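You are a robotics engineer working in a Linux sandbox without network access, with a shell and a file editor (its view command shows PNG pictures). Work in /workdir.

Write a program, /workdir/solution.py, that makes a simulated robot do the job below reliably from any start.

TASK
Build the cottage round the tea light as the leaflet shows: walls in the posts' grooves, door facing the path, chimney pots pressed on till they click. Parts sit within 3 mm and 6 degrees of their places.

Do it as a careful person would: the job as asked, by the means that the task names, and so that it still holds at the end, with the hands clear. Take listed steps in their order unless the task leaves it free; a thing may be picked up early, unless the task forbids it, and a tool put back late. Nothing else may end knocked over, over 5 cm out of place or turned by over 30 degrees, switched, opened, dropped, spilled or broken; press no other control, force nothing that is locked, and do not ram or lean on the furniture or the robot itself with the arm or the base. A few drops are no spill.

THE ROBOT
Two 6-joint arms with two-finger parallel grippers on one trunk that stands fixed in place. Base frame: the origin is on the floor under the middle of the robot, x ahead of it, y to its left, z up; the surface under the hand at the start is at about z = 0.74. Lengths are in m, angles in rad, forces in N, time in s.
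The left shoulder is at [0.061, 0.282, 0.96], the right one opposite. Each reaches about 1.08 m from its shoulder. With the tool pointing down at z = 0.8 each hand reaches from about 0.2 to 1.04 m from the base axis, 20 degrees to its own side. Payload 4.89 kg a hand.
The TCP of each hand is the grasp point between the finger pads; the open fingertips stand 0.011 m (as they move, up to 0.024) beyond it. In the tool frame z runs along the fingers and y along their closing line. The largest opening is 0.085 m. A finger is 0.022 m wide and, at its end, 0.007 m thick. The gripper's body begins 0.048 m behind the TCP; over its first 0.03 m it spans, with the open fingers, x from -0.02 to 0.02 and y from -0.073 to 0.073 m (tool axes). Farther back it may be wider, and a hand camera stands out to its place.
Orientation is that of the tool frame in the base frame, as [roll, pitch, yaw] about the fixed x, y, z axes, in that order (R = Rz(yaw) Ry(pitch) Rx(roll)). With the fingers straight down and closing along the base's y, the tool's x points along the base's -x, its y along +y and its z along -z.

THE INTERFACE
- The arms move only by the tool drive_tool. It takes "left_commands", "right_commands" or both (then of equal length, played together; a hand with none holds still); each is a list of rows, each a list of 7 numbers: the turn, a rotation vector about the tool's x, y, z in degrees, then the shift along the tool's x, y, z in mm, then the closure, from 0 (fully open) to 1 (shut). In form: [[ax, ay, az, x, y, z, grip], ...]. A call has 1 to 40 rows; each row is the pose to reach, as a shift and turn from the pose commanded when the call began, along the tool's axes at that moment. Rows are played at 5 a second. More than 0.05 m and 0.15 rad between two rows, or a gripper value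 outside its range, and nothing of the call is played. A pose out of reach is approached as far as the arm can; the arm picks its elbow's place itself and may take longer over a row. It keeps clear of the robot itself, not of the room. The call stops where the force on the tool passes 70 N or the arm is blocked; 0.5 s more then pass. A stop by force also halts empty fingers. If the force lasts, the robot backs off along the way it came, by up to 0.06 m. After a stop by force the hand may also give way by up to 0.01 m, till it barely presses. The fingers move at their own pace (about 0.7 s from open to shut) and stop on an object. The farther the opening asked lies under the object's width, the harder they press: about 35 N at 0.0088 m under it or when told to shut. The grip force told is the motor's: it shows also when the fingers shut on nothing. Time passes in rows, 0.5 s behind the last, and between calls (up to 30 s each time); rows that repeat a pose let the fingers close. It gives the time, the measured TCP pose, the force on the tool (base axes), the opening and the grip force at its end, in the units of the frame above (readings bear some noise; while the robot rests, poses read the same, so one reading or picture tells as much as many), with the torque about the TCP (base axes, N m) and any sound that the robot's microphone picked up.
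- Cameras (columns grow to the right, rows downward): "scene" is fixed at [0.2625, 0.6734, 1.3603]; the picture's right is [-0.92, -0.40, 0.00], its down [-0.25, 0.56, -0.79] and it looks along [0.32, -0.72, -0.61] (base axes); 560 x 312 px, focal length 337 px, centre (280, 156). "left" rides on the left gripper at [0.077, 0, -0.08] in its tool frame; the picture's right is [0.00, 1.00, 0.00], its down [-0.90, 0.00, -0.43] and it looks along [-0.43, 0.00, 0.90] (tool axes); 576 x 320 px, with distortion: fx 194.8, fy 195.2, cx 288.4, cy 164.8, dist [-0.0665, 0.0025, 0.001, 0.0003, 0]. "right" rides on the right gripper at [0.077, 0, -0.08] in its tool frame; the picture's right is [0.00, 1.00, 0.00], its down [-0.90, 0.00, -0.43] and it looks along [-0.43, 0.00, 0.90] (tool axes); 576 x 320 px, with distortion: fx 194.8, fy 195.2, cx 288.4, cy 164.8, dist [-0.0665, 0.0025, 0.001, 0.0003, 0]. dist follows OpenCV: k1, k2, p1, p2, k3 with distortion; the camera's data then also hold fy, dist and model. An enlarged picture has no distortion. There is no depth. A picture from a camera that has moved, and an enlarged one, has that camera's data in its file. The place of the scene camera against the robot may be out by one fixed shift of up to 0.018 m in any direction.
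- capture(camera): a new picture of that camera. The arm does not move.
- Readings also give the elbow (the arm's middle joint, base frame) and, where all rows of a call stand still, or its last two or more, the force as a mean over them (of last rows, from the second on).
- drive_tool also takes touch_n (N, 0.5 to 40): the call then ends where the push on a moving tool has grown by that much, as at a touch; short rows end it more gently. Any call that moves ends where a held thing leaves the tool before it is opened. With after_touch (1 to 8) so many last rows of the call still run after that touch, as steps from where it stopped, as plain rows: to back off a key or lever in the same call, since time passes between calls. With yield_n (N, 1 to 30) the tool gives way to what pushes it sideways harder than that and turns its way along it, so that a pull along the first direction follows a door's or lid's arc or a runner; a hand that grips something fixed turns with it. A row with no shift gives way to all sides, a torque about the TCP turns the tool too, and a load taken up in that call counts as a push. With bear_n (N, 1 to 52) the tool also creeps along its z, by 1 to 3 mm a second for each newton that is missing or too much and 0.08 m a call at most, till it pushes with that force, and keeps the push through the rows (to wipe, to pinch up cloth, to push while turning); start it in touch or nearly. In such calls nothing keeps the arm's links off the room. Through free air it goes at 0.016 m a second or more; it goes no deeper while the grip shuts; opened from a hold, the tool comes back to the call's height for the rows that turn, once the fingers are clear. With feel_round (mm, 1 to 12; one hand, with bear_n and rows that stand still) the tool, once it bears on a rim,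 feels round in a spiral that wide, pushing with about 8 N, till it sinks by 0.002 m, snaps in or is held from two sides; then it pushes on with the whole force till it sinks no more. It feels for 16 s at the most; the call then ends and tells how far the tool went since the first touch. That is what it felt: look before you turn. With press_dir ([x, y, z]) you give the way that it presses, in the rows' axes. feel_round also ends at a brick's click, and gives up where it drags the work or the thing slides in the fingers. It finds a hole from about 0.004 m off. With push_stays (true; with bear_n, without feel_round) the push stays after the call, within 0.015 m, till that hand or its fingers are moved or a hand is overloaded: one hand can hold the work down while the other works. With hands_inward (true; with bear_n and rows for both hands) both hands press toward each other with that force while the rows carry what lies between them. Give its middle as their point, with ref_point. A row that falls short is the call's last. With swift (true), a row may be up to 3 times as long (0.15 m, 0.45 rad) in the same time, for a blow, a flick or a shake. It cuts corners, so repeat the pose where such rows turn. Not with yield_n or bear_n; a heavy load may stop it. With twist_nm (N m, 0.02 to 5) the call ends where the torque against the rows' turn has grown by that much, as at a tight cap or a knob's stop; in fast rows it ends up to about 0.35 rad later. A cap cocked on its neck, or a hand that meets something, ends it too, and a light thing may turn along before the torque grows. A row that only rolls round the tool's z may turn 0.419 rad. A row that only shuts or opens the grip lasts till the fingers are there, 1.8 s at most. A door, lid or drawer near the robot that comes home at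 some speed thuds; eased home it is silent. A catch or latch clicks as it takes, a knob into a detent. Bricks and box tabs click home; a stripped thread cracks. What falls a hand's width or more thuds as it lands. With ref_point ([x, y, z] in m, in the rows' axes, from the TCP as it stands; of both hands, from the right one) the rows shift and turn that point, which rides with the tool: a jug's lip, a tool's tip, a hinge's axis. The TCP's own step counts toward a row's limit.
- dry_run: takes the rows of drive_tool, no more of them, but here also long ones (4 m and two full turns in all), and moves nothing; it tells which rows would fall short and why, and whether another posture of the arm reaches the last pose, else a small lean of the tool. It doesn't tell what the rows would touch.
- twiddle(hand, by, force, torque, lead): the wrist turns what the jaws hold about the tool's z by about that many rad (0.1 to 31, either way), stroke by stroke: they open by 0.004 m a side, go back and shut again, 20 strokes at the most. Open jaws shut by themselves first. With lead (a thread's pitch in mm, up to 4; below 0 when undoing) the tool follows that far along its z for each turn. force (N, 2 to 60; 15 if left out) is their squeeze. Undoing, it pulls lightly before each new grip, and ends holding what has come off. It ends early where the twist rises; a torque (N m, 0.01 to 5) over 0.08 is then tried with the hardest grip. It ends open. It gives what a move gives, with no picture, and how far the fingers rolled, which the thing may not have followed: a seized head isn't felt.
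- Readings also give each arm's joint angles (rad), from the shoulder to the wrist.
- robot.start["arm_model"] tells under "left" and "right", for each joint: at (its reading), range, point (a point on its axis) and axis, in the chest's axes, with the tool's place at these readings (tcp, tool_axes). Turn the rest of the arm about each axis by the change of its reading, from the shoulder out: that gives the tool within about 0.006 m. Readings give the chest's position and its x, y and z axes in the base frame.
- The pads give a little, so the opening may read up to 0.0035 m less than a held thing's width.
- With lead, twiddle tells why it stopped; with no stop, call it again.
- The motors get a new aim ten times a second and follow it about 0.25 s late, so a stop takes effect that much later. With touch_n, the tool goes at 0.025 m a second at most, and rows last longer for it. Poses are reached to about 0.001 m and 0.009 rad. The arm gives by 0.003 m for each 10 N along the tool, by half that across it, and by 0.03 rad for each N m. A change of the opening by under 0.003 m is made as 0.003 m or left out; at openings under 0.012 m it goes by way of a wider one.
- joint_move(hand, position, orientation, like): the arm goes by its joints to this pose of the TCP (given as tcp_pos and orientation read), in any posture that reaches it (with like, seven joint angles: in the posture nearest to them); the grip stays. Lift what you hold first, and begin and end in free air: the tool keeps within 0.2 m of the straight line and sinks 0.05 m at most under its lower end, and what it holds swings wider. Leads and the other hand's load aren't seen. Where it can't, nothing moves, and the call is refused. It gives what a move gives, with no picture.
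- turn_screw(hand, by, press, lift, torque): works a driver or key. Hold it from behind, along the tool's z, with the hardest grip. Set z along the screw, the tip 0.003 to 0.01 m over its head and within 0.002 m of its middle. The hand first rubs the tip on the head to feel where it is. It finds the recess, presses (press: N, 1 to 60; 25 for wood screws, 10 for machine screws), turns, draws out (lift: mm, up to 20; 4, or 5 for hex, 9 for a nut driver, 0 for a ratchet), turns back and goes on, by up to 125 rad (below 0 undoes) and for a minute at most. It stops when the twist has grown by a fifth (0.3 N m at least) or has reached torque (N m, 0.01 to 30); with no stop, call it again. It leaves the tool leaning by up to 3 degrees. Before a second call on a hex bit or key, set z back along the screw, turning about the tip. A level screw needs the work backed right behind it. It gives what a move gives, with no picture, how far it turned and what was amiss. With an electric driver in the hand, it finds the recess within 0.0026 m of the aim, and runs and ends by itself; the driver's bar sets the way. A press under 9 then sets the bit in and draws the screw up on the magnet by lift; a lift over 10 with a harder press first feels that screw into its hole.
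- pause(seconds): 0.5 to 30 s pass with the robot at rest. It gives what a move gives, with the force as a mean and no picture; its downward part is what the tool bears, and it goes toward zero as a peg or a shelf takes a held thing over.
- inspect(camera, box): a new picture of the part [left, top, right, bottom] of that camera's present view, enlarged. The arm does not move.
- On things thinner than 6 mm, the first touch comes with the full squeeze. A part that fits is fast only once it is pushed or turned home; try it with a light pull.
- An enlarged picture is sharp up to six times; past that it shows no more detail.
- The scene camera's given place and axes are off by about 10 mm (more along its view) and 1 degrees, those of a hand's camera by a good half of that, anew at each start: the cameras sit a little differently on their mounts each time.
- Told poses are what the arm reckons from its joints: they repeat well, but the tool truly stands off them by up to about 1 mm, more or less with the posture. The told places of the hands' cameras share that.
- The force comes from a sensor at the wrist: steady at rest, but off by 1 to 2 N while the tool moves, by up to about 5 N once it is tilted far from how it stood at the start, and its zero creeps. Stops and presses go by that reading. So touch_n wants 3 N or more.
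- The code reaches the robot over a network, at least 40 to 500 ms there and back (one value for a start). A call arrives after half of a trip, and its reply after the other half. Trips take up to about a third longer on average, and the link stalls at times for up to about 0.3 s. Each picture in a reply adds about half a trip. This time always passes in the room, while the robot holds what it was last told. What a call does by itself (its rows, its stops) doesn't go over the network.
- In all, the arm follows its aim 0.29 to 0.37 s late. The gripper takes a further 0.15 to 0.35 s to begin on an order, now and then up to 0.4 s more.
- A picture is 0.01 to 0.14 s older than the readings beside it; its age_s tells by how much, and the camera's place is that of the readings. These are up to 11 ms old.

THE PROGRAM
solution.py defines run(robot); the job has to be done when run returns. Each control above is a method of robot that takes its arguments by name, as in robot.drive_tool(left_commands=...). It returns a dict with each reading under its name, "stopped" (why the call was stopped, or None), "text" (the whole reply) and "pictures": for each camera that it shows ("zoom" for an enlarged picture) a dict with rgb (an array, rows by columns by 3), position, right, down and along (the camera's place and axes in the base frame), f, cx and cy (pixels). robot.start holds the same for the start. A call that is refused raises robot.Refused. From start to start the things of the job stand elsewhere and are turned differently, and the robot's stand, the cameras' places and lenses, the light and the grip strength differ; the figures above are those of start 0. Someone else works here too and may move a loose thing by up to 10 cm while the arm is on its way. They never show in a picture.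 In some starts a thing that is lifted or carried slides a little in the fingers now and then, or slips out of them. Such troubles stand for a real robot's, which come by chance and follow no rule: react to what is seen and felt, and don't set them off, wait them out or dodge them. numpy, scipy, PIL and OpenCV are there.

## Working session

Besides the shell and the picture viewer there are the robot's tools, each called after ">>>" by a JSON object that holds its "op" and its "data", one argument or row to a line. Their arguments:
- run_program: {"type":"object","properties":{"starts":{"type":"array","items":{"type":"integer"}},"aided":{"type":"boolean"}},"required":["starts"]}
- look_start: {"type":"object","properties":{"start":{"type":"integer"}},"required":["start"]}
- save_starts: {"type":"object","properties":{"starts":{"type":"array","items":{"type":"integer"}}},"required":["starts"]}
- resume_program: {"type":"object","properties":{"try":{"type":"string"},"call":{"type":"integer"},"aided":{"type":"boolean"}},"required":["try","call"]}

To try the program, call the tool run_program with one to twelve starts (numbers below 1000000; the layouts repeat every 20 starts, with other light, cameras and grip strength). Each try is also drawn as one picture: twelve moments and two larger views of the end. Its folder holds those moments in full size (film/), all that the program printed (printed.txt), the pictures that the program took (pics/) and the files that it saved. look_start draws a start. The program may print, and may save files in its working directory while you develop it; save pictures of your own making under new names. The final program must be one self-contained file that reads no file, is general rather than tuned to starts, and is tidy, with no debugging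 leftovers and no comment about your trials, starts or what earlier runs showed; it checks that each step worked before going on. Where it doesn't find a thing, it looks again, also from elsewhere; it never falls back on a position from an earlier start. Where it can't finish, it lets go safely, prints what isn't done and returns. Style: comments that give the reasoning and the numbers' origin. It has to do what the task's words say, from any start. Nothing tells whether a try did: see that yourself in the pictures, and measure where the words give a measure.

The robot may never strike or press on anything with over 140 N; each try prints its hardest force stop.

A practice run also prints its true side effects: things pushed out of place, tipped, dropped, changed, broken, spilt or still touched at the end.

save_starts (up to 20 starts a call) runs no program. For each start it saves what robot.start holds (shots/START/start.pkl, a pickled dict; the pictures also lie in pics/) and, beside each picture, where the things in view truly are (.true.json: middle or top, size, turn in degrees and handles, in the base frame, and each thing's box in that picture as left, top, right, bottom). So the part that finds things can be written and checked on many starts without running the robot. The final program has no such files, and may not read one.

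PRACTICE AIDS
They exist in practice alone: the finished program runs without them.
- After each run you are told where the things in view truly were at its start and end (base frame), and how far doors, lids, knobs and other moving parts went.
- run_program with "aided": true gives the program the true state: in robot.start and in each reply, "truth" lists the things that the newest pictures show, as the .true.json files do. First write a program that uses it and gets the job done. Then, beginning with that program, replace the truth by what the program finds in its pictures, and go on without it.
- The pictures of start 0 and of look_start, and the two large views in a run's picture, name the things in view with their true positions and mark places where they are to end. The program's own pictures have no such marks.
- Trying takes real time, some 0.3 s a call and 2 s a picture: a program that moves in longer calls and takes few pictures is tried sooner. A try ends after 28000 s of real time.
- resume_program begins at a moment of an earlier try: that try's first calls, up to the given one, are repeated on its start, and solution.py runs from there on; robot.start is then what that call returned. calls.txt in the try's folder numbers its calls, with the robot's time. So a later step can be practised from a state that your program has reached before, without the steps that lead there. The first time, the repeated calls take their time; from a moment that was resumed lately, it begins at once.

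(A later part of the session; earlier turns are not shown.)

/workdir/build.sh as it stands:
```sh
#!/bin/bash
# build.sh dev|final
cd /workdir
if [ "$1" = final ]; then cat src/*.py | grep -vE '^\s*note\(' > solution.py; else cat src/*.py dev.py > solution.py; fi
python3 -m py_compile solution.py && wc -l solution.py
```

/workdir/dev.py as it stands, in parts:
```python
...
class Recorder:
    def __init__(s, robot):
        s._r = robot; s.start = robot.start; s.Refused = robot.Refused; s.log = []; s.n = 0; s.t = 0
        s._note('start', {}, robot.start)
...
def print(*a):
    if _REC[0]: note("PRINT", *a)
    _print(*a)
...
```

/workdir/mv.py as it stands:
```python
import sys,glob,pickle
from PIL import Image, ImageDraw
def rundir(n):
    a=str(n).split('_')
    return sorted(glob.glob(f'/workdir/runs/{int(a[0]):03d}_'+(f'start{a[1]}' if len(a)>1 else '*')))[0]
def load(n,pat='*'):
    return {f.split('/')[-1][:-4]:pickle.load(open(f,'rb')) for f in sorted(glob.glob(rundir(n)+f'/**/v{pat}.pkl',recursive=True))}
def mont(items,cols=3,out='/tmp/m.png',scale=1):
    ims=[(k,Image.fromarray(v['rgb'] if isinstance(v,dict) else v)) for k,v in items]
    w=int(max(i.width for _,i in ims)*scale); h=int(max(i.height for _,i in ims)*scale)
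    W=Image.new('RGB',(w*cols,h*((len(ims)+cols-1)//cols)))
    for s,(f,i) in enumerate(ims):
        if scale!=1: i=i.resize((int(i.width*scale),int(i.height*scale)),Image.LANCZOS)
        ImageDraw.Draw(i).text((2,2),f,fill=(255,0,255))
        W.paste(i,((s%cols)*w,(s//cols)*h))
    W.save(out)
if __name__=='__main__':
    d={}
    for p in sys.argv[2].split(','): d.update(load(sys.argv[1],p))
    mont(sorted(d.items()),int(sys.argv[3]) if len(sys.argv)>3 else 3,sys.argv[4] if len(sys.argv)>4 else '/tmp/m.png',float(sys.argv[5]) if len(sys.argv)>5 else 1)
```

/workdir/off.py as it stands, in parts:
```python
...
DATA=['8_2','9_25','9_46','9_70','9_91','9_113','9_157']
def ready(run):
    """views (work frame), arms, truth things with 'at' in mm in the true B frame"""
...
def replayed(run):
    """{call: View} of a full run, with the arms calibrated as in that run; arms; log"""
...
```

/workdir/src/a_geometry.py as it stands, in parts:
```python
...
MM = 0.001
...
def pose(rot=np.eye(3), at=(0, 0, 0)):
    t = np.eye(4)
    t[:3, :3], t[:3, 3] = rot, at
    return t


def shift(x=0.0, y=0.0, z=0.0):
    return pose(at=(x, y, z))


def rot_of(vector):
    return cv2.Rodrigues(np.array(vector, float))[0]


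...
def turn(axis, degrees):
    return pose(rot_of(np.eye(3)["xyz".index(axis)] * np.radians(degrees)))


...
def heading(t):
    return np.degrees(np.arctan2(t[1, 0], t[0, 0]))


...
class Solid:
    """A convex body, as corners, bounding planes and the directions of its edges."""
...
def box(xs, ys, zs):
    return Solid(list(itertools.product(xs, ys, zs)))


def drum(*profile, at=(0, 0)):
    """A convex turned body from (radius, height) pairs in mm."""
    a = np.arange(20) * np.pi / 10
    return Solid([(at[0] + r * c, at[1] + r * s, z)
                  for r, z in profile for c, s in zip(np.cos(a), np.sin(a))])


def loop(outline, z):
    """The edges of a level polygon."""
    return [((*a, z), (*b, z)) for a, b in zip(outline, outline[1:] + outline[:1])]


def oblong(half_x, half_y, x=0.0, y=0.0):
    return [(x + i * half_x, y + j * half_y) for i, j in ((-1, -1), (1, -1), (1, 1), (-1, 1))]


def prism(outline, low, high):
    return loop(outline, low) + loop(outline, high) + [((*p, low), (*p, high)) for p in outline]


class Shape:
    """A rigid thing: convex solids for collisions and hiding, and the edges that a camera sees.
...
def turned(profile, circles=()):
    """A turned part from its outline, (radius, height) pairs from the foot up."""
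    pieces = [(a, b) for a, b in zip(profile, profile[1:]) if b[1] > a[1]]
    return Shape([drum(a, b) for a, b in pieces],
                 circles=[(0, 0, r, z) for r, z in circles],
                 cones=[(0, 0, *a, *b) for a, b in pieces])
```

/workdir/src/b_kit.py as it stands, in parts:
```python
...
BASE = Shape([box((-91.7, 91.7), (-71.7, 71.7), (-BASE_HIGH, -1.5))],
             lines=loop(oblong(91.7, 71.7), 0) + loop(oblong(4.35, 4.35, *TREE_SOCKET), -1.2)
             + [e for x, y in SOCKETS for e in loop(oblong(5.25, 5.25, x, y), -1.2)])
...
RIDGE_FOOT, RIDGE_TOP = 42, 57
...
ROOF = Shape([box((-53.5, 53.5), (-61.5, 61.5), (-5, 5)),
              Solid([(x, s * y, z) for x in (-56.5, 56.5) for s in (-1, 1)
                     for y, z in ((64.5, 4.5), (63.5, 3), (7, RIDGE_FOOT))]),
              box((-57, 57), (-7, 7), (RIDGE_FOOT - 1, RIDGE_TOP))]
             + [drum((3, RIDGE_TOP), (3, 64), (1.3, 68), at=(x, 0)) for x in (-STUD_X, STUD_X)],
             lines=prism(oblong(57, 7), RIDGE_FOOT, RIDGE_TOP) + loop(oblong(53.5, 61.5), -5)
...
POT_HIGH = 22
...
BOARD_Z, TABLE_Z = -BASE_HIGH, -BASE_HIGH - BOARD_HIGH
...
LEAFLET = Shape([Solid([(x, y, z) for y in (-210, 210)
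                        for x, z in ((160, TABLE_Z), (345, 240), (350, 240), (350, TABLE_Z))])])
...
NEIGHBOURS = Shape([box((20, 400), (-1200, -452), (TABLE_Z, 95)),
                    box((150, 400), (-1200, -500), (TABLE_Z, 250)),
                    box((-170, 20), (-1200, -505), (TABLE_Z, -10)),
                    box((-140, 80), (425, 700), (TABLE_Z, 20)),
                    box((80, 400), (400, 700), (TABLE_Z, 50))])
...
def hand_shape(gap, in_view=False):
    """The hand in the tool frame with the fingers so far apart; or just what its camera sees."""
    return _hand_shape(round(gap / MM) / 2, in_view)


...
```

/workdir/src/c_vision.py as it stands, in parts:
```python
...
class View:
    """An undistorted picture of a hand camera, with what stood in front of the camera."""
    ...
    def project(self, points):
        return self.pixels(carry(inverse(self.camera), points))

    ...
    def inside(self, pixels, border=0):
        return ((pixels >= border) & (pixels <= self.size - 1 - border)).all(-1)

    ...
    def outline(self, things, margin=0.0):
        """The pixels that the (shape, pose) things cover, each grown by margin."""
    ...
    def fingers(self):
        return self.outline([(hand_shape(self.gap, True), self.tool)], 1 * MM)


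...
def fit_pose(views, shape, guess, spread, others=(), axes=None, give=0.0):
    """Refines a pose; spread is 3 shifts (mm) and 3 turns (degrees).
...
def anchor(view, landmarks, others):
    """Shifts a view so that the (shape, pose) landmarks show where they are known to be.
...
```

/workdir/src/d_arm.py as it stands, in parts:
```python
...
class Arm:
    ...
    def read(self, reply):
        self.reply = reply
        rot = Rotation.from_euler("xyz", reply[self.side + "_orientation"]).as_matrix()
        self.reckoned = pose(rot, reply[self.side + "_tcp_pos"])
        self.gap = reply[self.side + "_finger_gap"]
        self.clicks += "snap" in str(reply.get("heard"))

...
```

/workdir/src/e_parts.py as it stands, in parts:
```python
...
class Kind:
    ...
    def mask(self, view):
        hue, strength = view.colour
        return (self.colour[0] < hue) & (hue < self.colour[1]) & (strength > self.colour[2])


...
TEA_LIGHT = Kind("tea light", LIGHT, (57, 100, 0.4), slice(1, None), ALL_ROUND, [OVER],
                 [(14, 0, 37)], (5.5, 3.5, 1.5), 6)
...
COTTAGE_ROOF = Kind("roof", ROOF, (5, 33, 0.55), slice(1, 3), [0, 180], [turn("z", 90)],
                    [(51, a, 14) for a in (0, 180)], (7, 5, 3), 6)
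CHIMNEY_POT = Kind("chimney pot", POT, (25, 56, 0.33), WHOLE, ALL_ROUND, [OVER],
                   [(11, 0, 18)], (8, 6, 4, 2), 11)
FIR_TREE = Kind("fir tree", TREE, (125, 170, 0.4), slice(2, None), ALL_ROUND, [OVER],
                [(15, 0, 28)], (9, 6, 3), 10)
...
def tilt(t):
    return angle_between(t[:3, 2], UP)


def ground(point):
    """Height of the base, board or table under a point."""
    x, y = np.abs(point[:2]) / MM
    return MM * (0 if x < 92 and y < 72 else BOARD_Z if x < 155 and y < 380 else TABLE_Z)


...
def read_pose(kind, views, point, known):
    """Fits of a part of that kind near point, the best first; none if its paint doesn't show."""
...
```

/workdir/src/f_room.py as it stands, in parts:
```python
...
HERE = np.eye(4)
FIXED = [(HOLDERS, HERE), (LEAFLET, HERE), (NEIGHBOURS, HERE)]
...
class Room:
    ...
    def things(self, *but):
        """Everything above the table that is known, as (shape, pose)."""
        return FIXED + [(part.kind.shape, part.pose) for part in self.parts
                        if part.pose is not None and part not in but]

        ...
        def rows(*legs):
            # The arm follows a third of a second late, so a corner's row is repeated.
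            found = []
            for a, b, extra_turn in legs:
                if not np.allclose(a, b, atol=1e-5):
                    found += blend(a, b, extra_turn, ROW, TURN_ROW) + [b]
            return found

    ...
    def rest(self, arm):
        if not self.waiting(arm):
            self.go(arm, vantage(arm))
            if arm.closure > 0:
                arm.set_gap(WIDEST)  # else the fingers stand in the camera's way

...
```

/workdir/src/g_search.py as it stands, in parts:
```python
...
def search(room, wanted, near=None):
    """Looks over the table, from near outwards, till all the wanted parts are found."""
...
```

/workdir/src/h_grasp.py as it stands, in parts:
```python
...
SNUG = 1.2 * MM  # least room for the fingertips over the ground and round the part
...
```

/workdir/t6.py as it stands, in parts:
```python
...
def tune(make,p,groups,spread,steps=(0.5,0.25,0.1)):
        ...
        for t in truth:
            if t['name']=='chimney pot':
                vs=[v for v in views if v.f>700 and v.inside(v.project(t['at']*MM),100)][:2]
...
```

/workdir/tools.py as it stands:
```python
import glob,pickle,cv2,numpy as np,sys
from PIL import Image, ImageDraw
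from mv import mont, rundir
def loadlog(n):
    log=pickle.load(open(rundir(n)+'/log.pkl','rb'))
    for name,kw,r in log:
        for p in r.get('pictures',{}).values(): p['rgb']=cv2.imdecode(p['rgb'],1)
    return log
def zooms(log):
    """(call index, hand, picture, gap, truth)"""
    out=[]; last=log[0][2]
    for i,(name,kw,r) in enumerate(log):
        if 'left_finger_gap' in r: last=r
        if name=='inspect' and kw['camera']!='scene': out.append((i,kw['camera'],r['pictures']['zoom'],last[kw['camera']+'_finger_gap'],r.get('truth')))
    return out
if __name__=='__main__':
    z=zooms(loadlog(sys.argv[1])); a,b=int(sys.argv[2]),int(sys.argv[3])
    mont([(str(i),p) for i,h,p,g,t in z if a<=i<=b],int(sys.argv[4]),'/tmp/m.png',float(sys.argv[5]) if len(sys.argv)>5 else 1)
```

View /tmp/m.png

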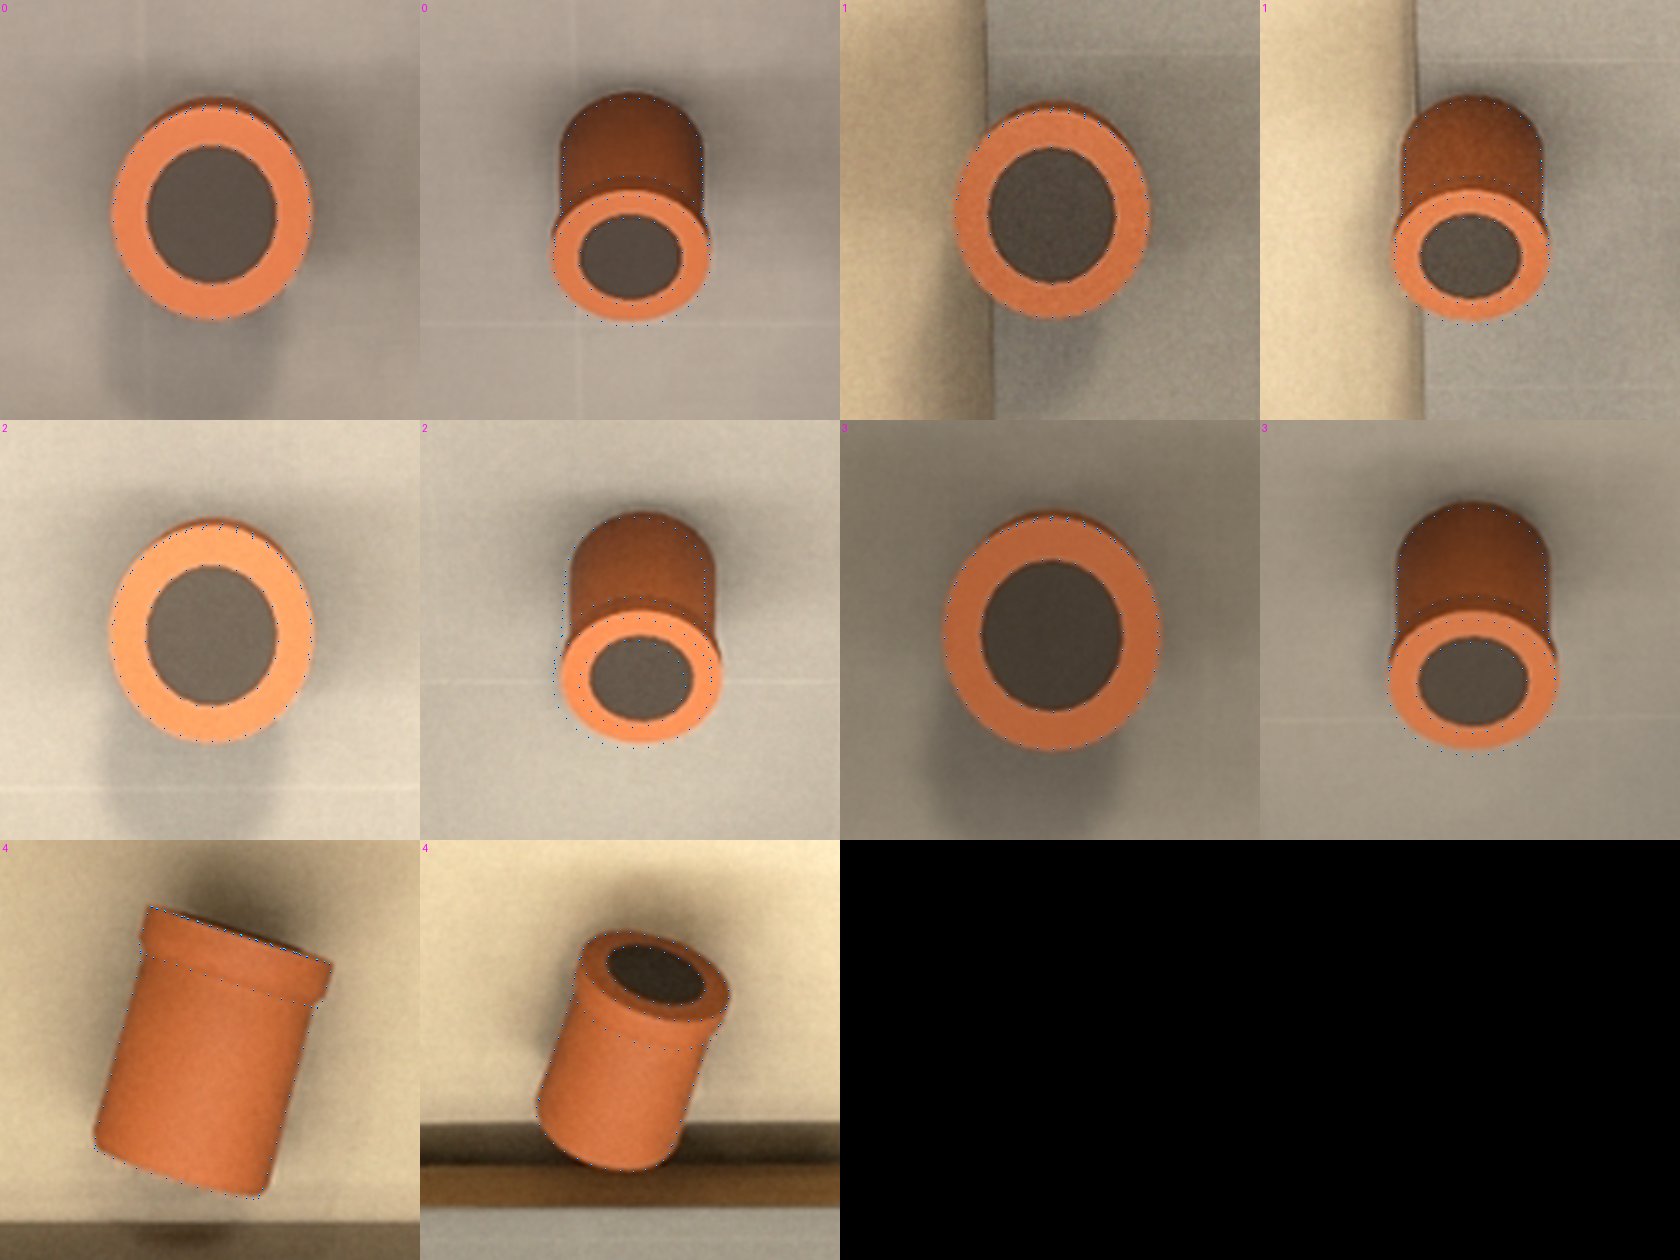

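```bash
cd /workdir && cat > t7.py <<'E'
from t6 import *
def groups_for(name,kind,fmin):
    groups=[]
    for run in DATA:
        views,arms,truth=ready(run)
        for t in truth:
            if t['name']==name:
                vs=[v for v in views if v.f>fmin and v.inside(v.project(t['at']*MM),100)][:2]
                if name=='cottage roof': vs=views[-2:]
                if len(vs)==2:
                    f=read_pose(kind,vs,t['at']*MM,FIXED)
                    if f and tilt(f[0].pose)<4:
                        p=f[0].pose; z=ground(p[:3,3])-kind.shape.corners[:,2].min()
                        p=shift(*p[:2,3],z)@turn('z',heading(p))
                        groups.append([vs,fit_pose(vs,kind.shape,p,[1,1,0,0,0,0 if kind.round else 1],give=0.6).pose])
    print(name,len(groups)); return groups
w=sys.argv[1]
if w=='pot':
    def make(r0,r1,zr,rr,rt,H,rd,zd): return turned([(r0,0),(r1,zr),(rr,zr),(rt,H)],circles=[(r0,0),(rr,zr),(rt,H),(rd,zd)])
    tune(make,dict(r0=8.5,r1=8.5,zr=18,rr=9,rt=9,H=22,rd=6,zd=22.2),groups_for('chimney pot',CHIMNEY_POT,700),[1,1,0,0,0,0],(0.3,0.1))
    def make(r0,r1,H,a,b,c,top): return turned([(r0,0),(r1,H),(2.5,H),(a,b),(c,31),(0.7,top)],circles=[(r0,0),(r1,H)])
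    tune(make,dict(r0=18.5,r1=18.5,H=18,a=4.7,b=25,c=3.4,top=37),groups_for('battery tea light',TEA_LIGHT,500),[1,1,0,0,0,0],(0.3,0.1))
else:
    def make(fx,fy,gx,rx,ry,foot,top,sx,sr,ey,ez,st):
        return Shape([box((-fx,fx),(-fy,fy),(-5,5)),
              Solid([(x, s * y, z) for x in (-gx,gx) for s in (-1, 1) for y, z in ((ey+3.5,ez-2.3), (ey+2.5,ez-3.8), (ry,foot))]),
              box((-rx,rx), (-ry,ry), (foot - 1,top))]
             + [drum((sr,top), (sr,st), (1.3, 68), at=(x, 0)) for x in (-sx,sx)],
             lines=prism(oblong(rx,ry),foot,top) + loop(oblong(fx,fy), -5)
             + [((x, s * ry,foot), (x, s * ey,ez)) for x in (-gx,gx) for s in (-1, 1)],
             circles=[(x, 0,sr,top) for x in (-sx,sx)], cones=[(x, 0,sr,top,sr,st) for x in (-sx,sx)])
    g=groups_for('cottage roof',COTTAGE_ROOF,0)
    for run,ii in (('10_0',(289,290)),):
        views,arms,log=replayed(run); vs=[views[i] for i in ii]
        for v in vs: anchor(v,[(BASE,HERE)],[(ROOF,shift(.026,0,.075))])
        g.append([vs,fit_pose(vs,ROOF,shift(.026,0,.075),[1,1,0,0,0,1],give=0.3).pose])
    tune(make,dict(fx=53.5,fy=61.5,gx=56.5,rx=57,ry=7,foot=42,top=57,sx=44,sr=3,ey=61,ez=6.8,st=64),g,[1,1,0,0,0,1],(0.5,0.2))
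E
python3 t7.py pot > /tmp/a.txt 2>&1 & python3 t7.py roof > /tmp/b.txt 2>&1; wait; cat /tmp/a.txt /tmp/b.txt
```

```text
chimney pot 10
0.8228380733371458
0.3 0.875 {'r0': 8.8, 'r1': 8.5, 'zr': 18.3, 'rr': 9, 'rt': 9.3, 'H': 21.7, 'rd': 6, 'zd': 21.9}
0.1 0.911 {'r0': 8.9, 'r1': 8.5, 'zr': 18.0, 'rr': 9.1, 'rt': 9.2, 'H': 21.6, 'rd': 5.9, 'zd': 21.7}
numpy/_core/fromnumeric.py:3860: RuntimeWarning: Mean of empty slice.
  return _methods._mean(a, axis=axis, dtype=dtype,
numpy/_core/_methods.py:144: RuntimeWarning: invalid value encountered in scalar divide
  ret = ret.dtype.type(ret / rcount)
battery tea light 0
nan
0.3 nan {'r0': 18.5, 'r1': 18.5, 'H': 18, 'a': 4.7, 'b': 25, 'c': 3.4, 'top': 37}
0.1 nan {'r0': 18.5, 'r1': 18.5, 'H': 18, 'a': 4.7, 'b': 25, 'c': 3.4, 'top': 37}
cottage roof 7
0.7996828219591927
0.5 0.855 {'fx': 54.0, 'fy': 62.0, 'gx': 55.5, 'rx': 56.5, 'ry': 7, 'foot': 43.0, 'top': 57, 'sx': 44, 'sr': 3, 'ey': 61, 'ez': 6.8, 'st': 64.5}
0.2 0.884 {'fx': 53.0, 'fy': 62.0, 'gx': 55.5, 'rx': 56.5, 'ry': 6.8, 'foot': 42.8, 'top': 57, 'sx': 43.8, 'sr': 2.8, 'ey': 61, 'ez': 6.8, 'st': 64.5}
```

```bash
cd /workdir && sed -i "s/groups_for('battery tea light',TEA_LIGHT,500)/groups_for('battery tea light',TEA_LIGHT,380)/; s/^    tune(make,dict(r0=8.5/    0 and tune(make,dict(r0=8.5/" t7.py && python3 t7.py pot 2>&1 | tail -4
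cat > t8.py <<'E'
from off import *
views,arms,log=replayed('11_5')
print(list(views)[-8:])
ims=[]
for i in list(views)[-5:]:
    v=views[i]; h,s=v.colour
    m=FIR_TREE.mask(v)
    ims+=[(str(i),v.rgb.astype(np.uint8)),('hue',cv2.applyColorMap(np.clip((h-90)*4,0,255).astype(np.uint8),cv2.COLORMAP_JET)[...,::-1].copy()),('str',cv2.applyColorMap(np.clip(s*170,0,255).astype(np.uint8),cv2.COLORMAP_JET)[...,::-1].copy())]
mont(ims[3:9]+ims[12:],3)
E
python3 t8.py
```

```text
battery tea light 3
0.863125929131555
0.3 0.876 {'r0': 18.2, 'r1': 18.5, 'H': 18, 'a': 4.7, 'b': 25, 'c': 2.8, 'top': 36.1}
0.1 0.892 {'r0': 18.2, 'r1': 18.4, 'H': 18.1, 'a': 4.9, 'b': 24.9, 'c': 2.9, 'top': 36.1}
[334, 351, 352, 355, 361, 362, 373, 374]
```

View /tmp/m.png

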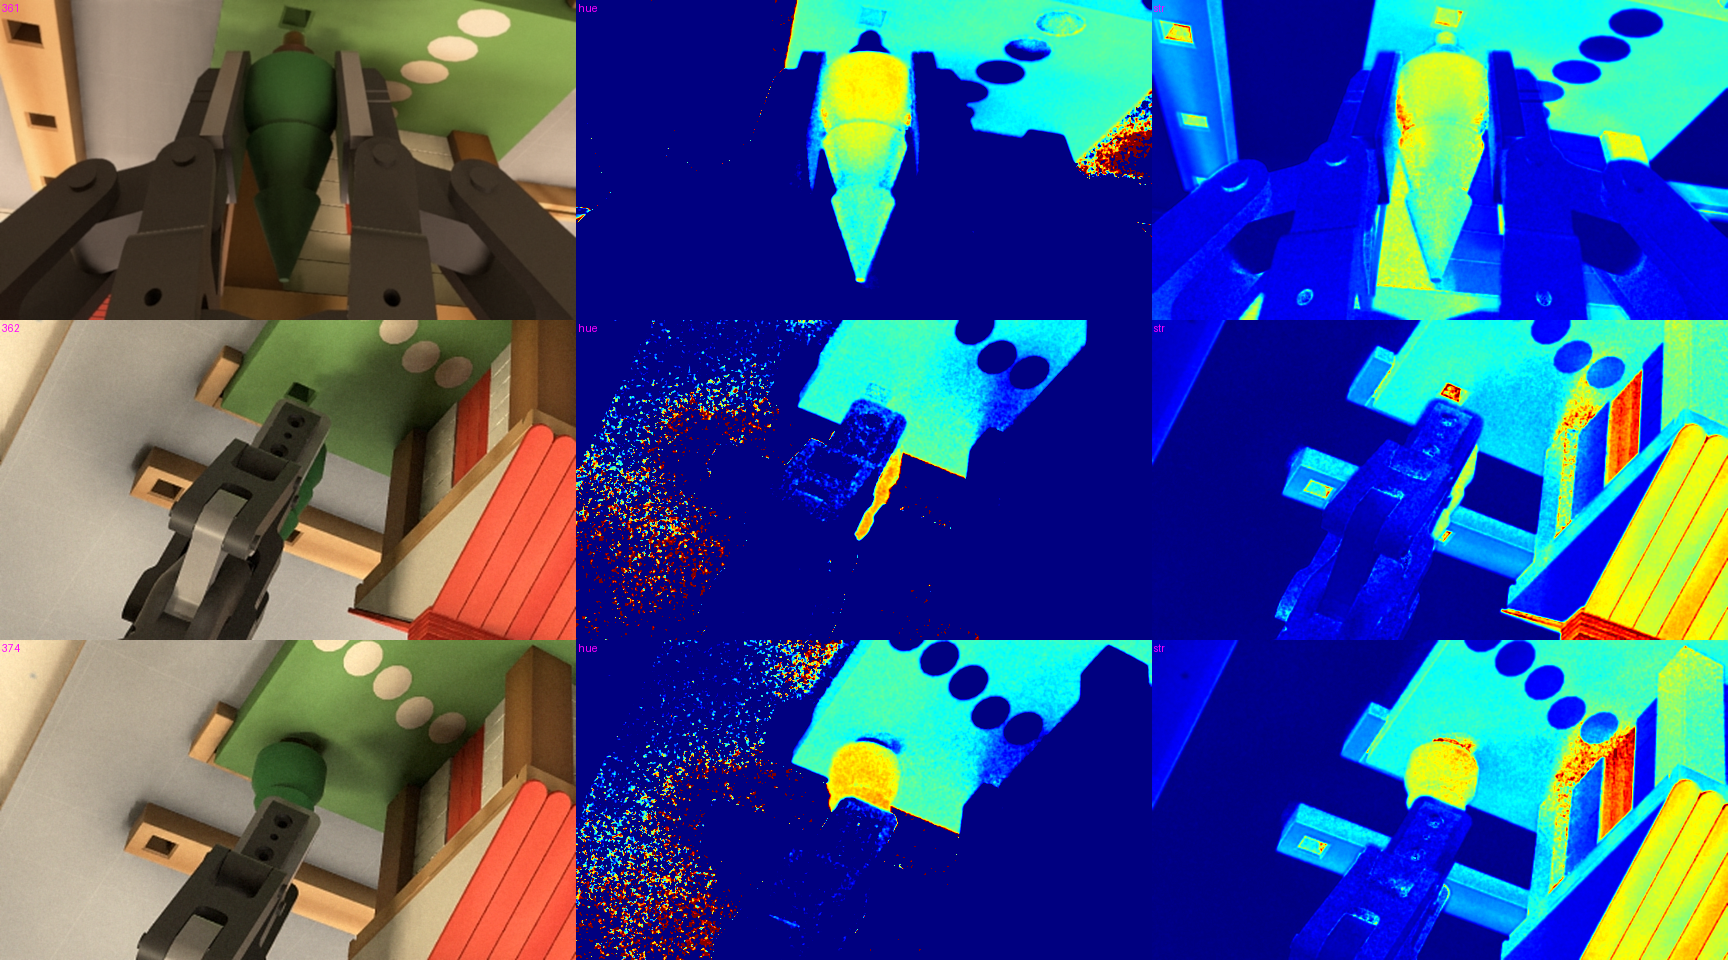

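```bash
cd /workdir && cat > ed.py <<'E'
def sub(f,a,b,n=1):
    f='/workdir/src/'+[x for x in __import__('os').listdir('/workdir/src') if x.startswith(f)][0] if len(f)==1 else f
    s=open(f).read(); assert a in s,(f,a); open(f,'w').write(s.replace(a,b) if n==0 else s.replace(a,b,n))
E
python3 - <<'E'
from ed import sub
sub('b','RIDGE_FOOT, RIDGE_TOP = 42, 57\nSTUD_X = 43','RIDGE_FOOT, RIDGE_TOP = 42.8, 57\nSTUD_X = 44')
sub('b','box((-53.5, 53.5), (-61.5, 61.5), (-5, 5))','box((-53.5, 53.5), (-62, 62), (-5, 5))')
sub('b','for x in (-56.5, 56.5) for s in (-1, 1)\n','for x in (-55.5, 55.5) for s in (-1, 1)\n')
sub('b','box((-57, 57), (-7, 7), (RIDGE_FOOT - 1, RIDGE_TOP))','box((-56.5, 56.5), (-6.9, 6.9), (RIDGE_FOOT - 1, RIDGE_TOP))')
sub('b','drum((3, RIDGE_TOP), (3, 64), (1.3, 68)','drum((2.8, RIDGE_TOP), (2.8, 64.5), (1.3, 68)')
sub('b','prism(oblong(57, 7), RIDGE_FOOT, RIDGE_TOP) + loop(oblong(53.5, 61.5), -5)','prism(oblong(56.5, 6.9), RIDGE_FOOT, RIDGE_TOP) + loop(oblong(53.5, 62), -5)')
sub('b','((x, s * 7, RIDGE_FOOT), (x, s * 61, 6.8)) for x in (-56.5, 56.5)','((x, s * 6.9, RIDGE_FOOT), (x, s * 61, 6.8)) for x in (-55.5, 55.5)')
sub('b','(x, 0, 3, RIDGE_TOP) for','(x, 0, 2.8, RIDGE_TOP) for')
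sub('b','(x, 0, 3, RIDGE_TOP, 3, 64)','(x, 0, 2.8, RIDGE_TOP, 2.8, 64.5)')
sub('b','''POT_HIGH = 22
POT = turned([(8.5, 0), (8.5, 18), (9, 18), (9, POT_HIGH)],
             circles=[(8.5, 0), (3.2, 0), (9, 18), (9, POT_HIGH), (6, POT_HIGH)])
LIGHT = turned([(18.5, 0), (18.5, 18), (2.5, 18), (4.7, 25), (3.4, 31), (0.7, 37)],
               circles=[(18.5, 0), (18.5, 18)])''','''POT_HIGH = 21.7
POT = turned([(8.8, 0), (8.5, 18), (9.15, 18), (9.15, POT_HIGH)],
             circles=[(8.8, 0), (3.2, 0), (9.15, 18), (9.15, POT_HIGH), (5.9, POT_HIGH)])
LIGHT = turned([(18.3, 0), (18.4, 18), (2.5, 18), (4.9, 25), (2.9, 31), (0.7, 36.3)],
               circles=[(18.3, 0), (18.4, 18)])''')
sub('b','''HOLDERS = Shape([box((-91.7, 91.7), (-71.7, 71.7), (BOARD_Z, 0)),
                 drum(''','''PLATE = Shape([box((-91.7, 91.7), (-71.7, 71.7), (BOARD_Z, 0))])
HOLDERS = Shape([drum(''')
sub('f','FIXED = [(HOLDERS, HERE), (LEAFLET, HERE), (NEIGHBOURS, HERE)]','LOW = [(PLATE, HERE), (HOLDERS, HERE)]\nFIXED = LOW + [(LEAFLET, HERE), (NEIGHBOURS, HERE)]')
sub('h','if thing[0] is not HOLDERS]','if thing[0] not in (PLATE, HOLDERS)]')
sub('h','[(HOLDERS, HERE)], SNUG','LOW, SNUG')
sub('e','hidden = view.outline(known, 1.5 * MM) | view.fingers()','hidden = view.outline([thing for thing in known if thing[0] is not PLATE], 1.5 * MM) | view.hands()')
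# views know both hands
sub('c','''    def __init__(self, picture, arm, gap):''','''    def __init__(self, picture, arm, gap, rival=()):''')
sub('c','self.arm, self.gap = arm, gap','self.arm, self.gap, self.rival = arm, gap, list(rival)')
sub('c','''    def fingers(self):
        return self.outline([(hand_shape(self.gap, True), self.tool)], 1 * MM)''','''    def blockers(self):
        """The camera's own fingers and the other hand, as (shape, pose)."""
        return [(hand_shape(self.gap, True), self.tool)] + self.rival

    def hands(self):
        return self.outline(self.blockers(), 1 * MM)''')
sub('c','in [(hand_shape(view.gap, True), view.tool)] + list(others)','in view.blockers() + list(others)')
for f in 'ceg': sub(f,'view.fingers()','view.hands()',0)
sub('d','return View(reply["pictures"]["zoom"], self, self.gap)','return View(reply["pictures"]["zoom"], self, self.gap, [(hand_shape(self.twin.gap), self.twin.tool)])')
sub('d','        self.held = None\n','        self.held = None  # (part, its pose in the tool frame)\n        self.twin = None  # the other arm\n')
sub('f','''        self.parts = []

    def other(self, arm):
        return self.right if arm is self.left else self.left
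''','''        self.left.twin, self.right.twin = self.right, self.left
        self.parts = []
''')
for f in 'fghi':
    for a in ('self.other(arm)','room.other(arm)'):
        try: sub(f,a,'arm.twin',0)
        except AssertionError: pass
sub('i','''        hand = [(hand_shape(arm.gap), arm.tool)] if view.arm is not arm else []
        support = anchor(view, landmarks, others + hand)
''','''        support = anchor(view, landmarks, others)
''')
sub('i','''    others = room.things() + [(hand_shape(arm.gap), tool)]
''','')
sub('i','0.5, 1.5 * slid, 0.5], others,','0.5, 1.5 * slid, 0.5], room.things(),')
sub('i','room.things(part) + [(hand_shape(arm.gap), arm.tool)], axes','room.things(part), axes')
# drops
sub('a','''

# ---------------------------------------------------------------- poses''','''

class Gone(Trouble):
    """A part is not where it was thought to be."""


# ---------------------------------------------------------------- poses''')
sub('i','''class Gone(Trouble):
    """The part is not where it was thought to be."""


''','')
sub('d','''            if reply["stopped"]:
                self.commanded = self.reckoned
                return reply["stopped"]
            self.commanded = self.commanded @ pose(rot_of(np.radians(rows[-1][:3])), rows[-1][3:6] * MM)
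''','''            last = pose(rot_of(np.radians(rows[-1][:3])), rows[-1][3:6] * MM)
            self.commanded = self.reckoned if reply["stopped"] else self.commanded @ last
            if self.held and (self.gap < 1.5 * MM or "left the tool" in str(reply["stopped"])):
                (part, grip), self.held = self.held, None
                part.last = (self.tool @ grip)[:3, 3]
                raise Gone(f"the {part.kind.name} slipped out of the fingers")
            if reply["stopped"]:
                return reply["stopped"]
''')
sub('e','''        self.seated = False
''','''        self.last = None  # the point where it was lost
        self.seated = False
''')
sub('i','''    check_held(arm, grasp)


def check_held(arm, grasp):
    if arm.gap < grasp.width - 3.6 * MM:
        part, arm.held = arm.held[0], None
        raise Gone(f"the {part.kind.name} slipped out of the fingers")
''','')
sub('i','        check_held(arm, grasp)\n','',0)
sub('i','''    last = None
    for attempt''','''    for attempt''')
sub('i','search(room, [part], last)','search(room, [part], part.last)')
sub('i','            last = part.pose[:3, 3]\n','            part.last = part.pose[:3, 3]\n')
sub('g','''        stations = [(near, 0)] + sorted''','''        stations = [(np.r_[near[:2], ground(near)], 0)] + sorted''')
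sub('i','''    for arm in room.arms:
        room.rest(arm)''','''    for arm in room.arms:
        if not arm.held:
            room.rest(arm)''')
E
cat >> dev.py <<'E'
E
cat > ev.py <<'E'
"""ev.py RUN: events (jumps of things away from the hands, slips), per start, from aided logs"""
import sys,glob,pickle,numpy as np,re
for d in sorted(glob.glob(f'/workdir/runs/{int(sys.argv[1]):03d}_*'),key=lambda s:int(s.split('start')[1])):
    log=pickle.load(open(d+'/log.pkl','rb')); notes=open(d+'/notes.txt').read().split('\n')
    print('==',d.split('_')[-1],'calls',len(log))
    for l in notes:
        if 'PRINT' in l or 'thud' in l or 'Error' in l: print('  ',l[:170])
        m=re.search(r'in hand \[(.*?)\]m \[(.*?)\]',l)
        if m and (np.abs(eval(m.group(1))).max()>2.6 or np.abs(eval(m.group(2))).max()>2): print('  ',l[:110])
        m=re.search(r'last look (.*?) \[(.*?)\]m? (.*)',l)
        if m and (float(m.group(3).rstrip('m'))<0.62): print('  ',l[:120])
    print('   tries',[sum('lined up' in l for l in blk.split('\n')) for blk in '\n'.join(notes).split('] grasp ')[1:]])
E
./build.sh dev
```

```text
1745 solution.py
```

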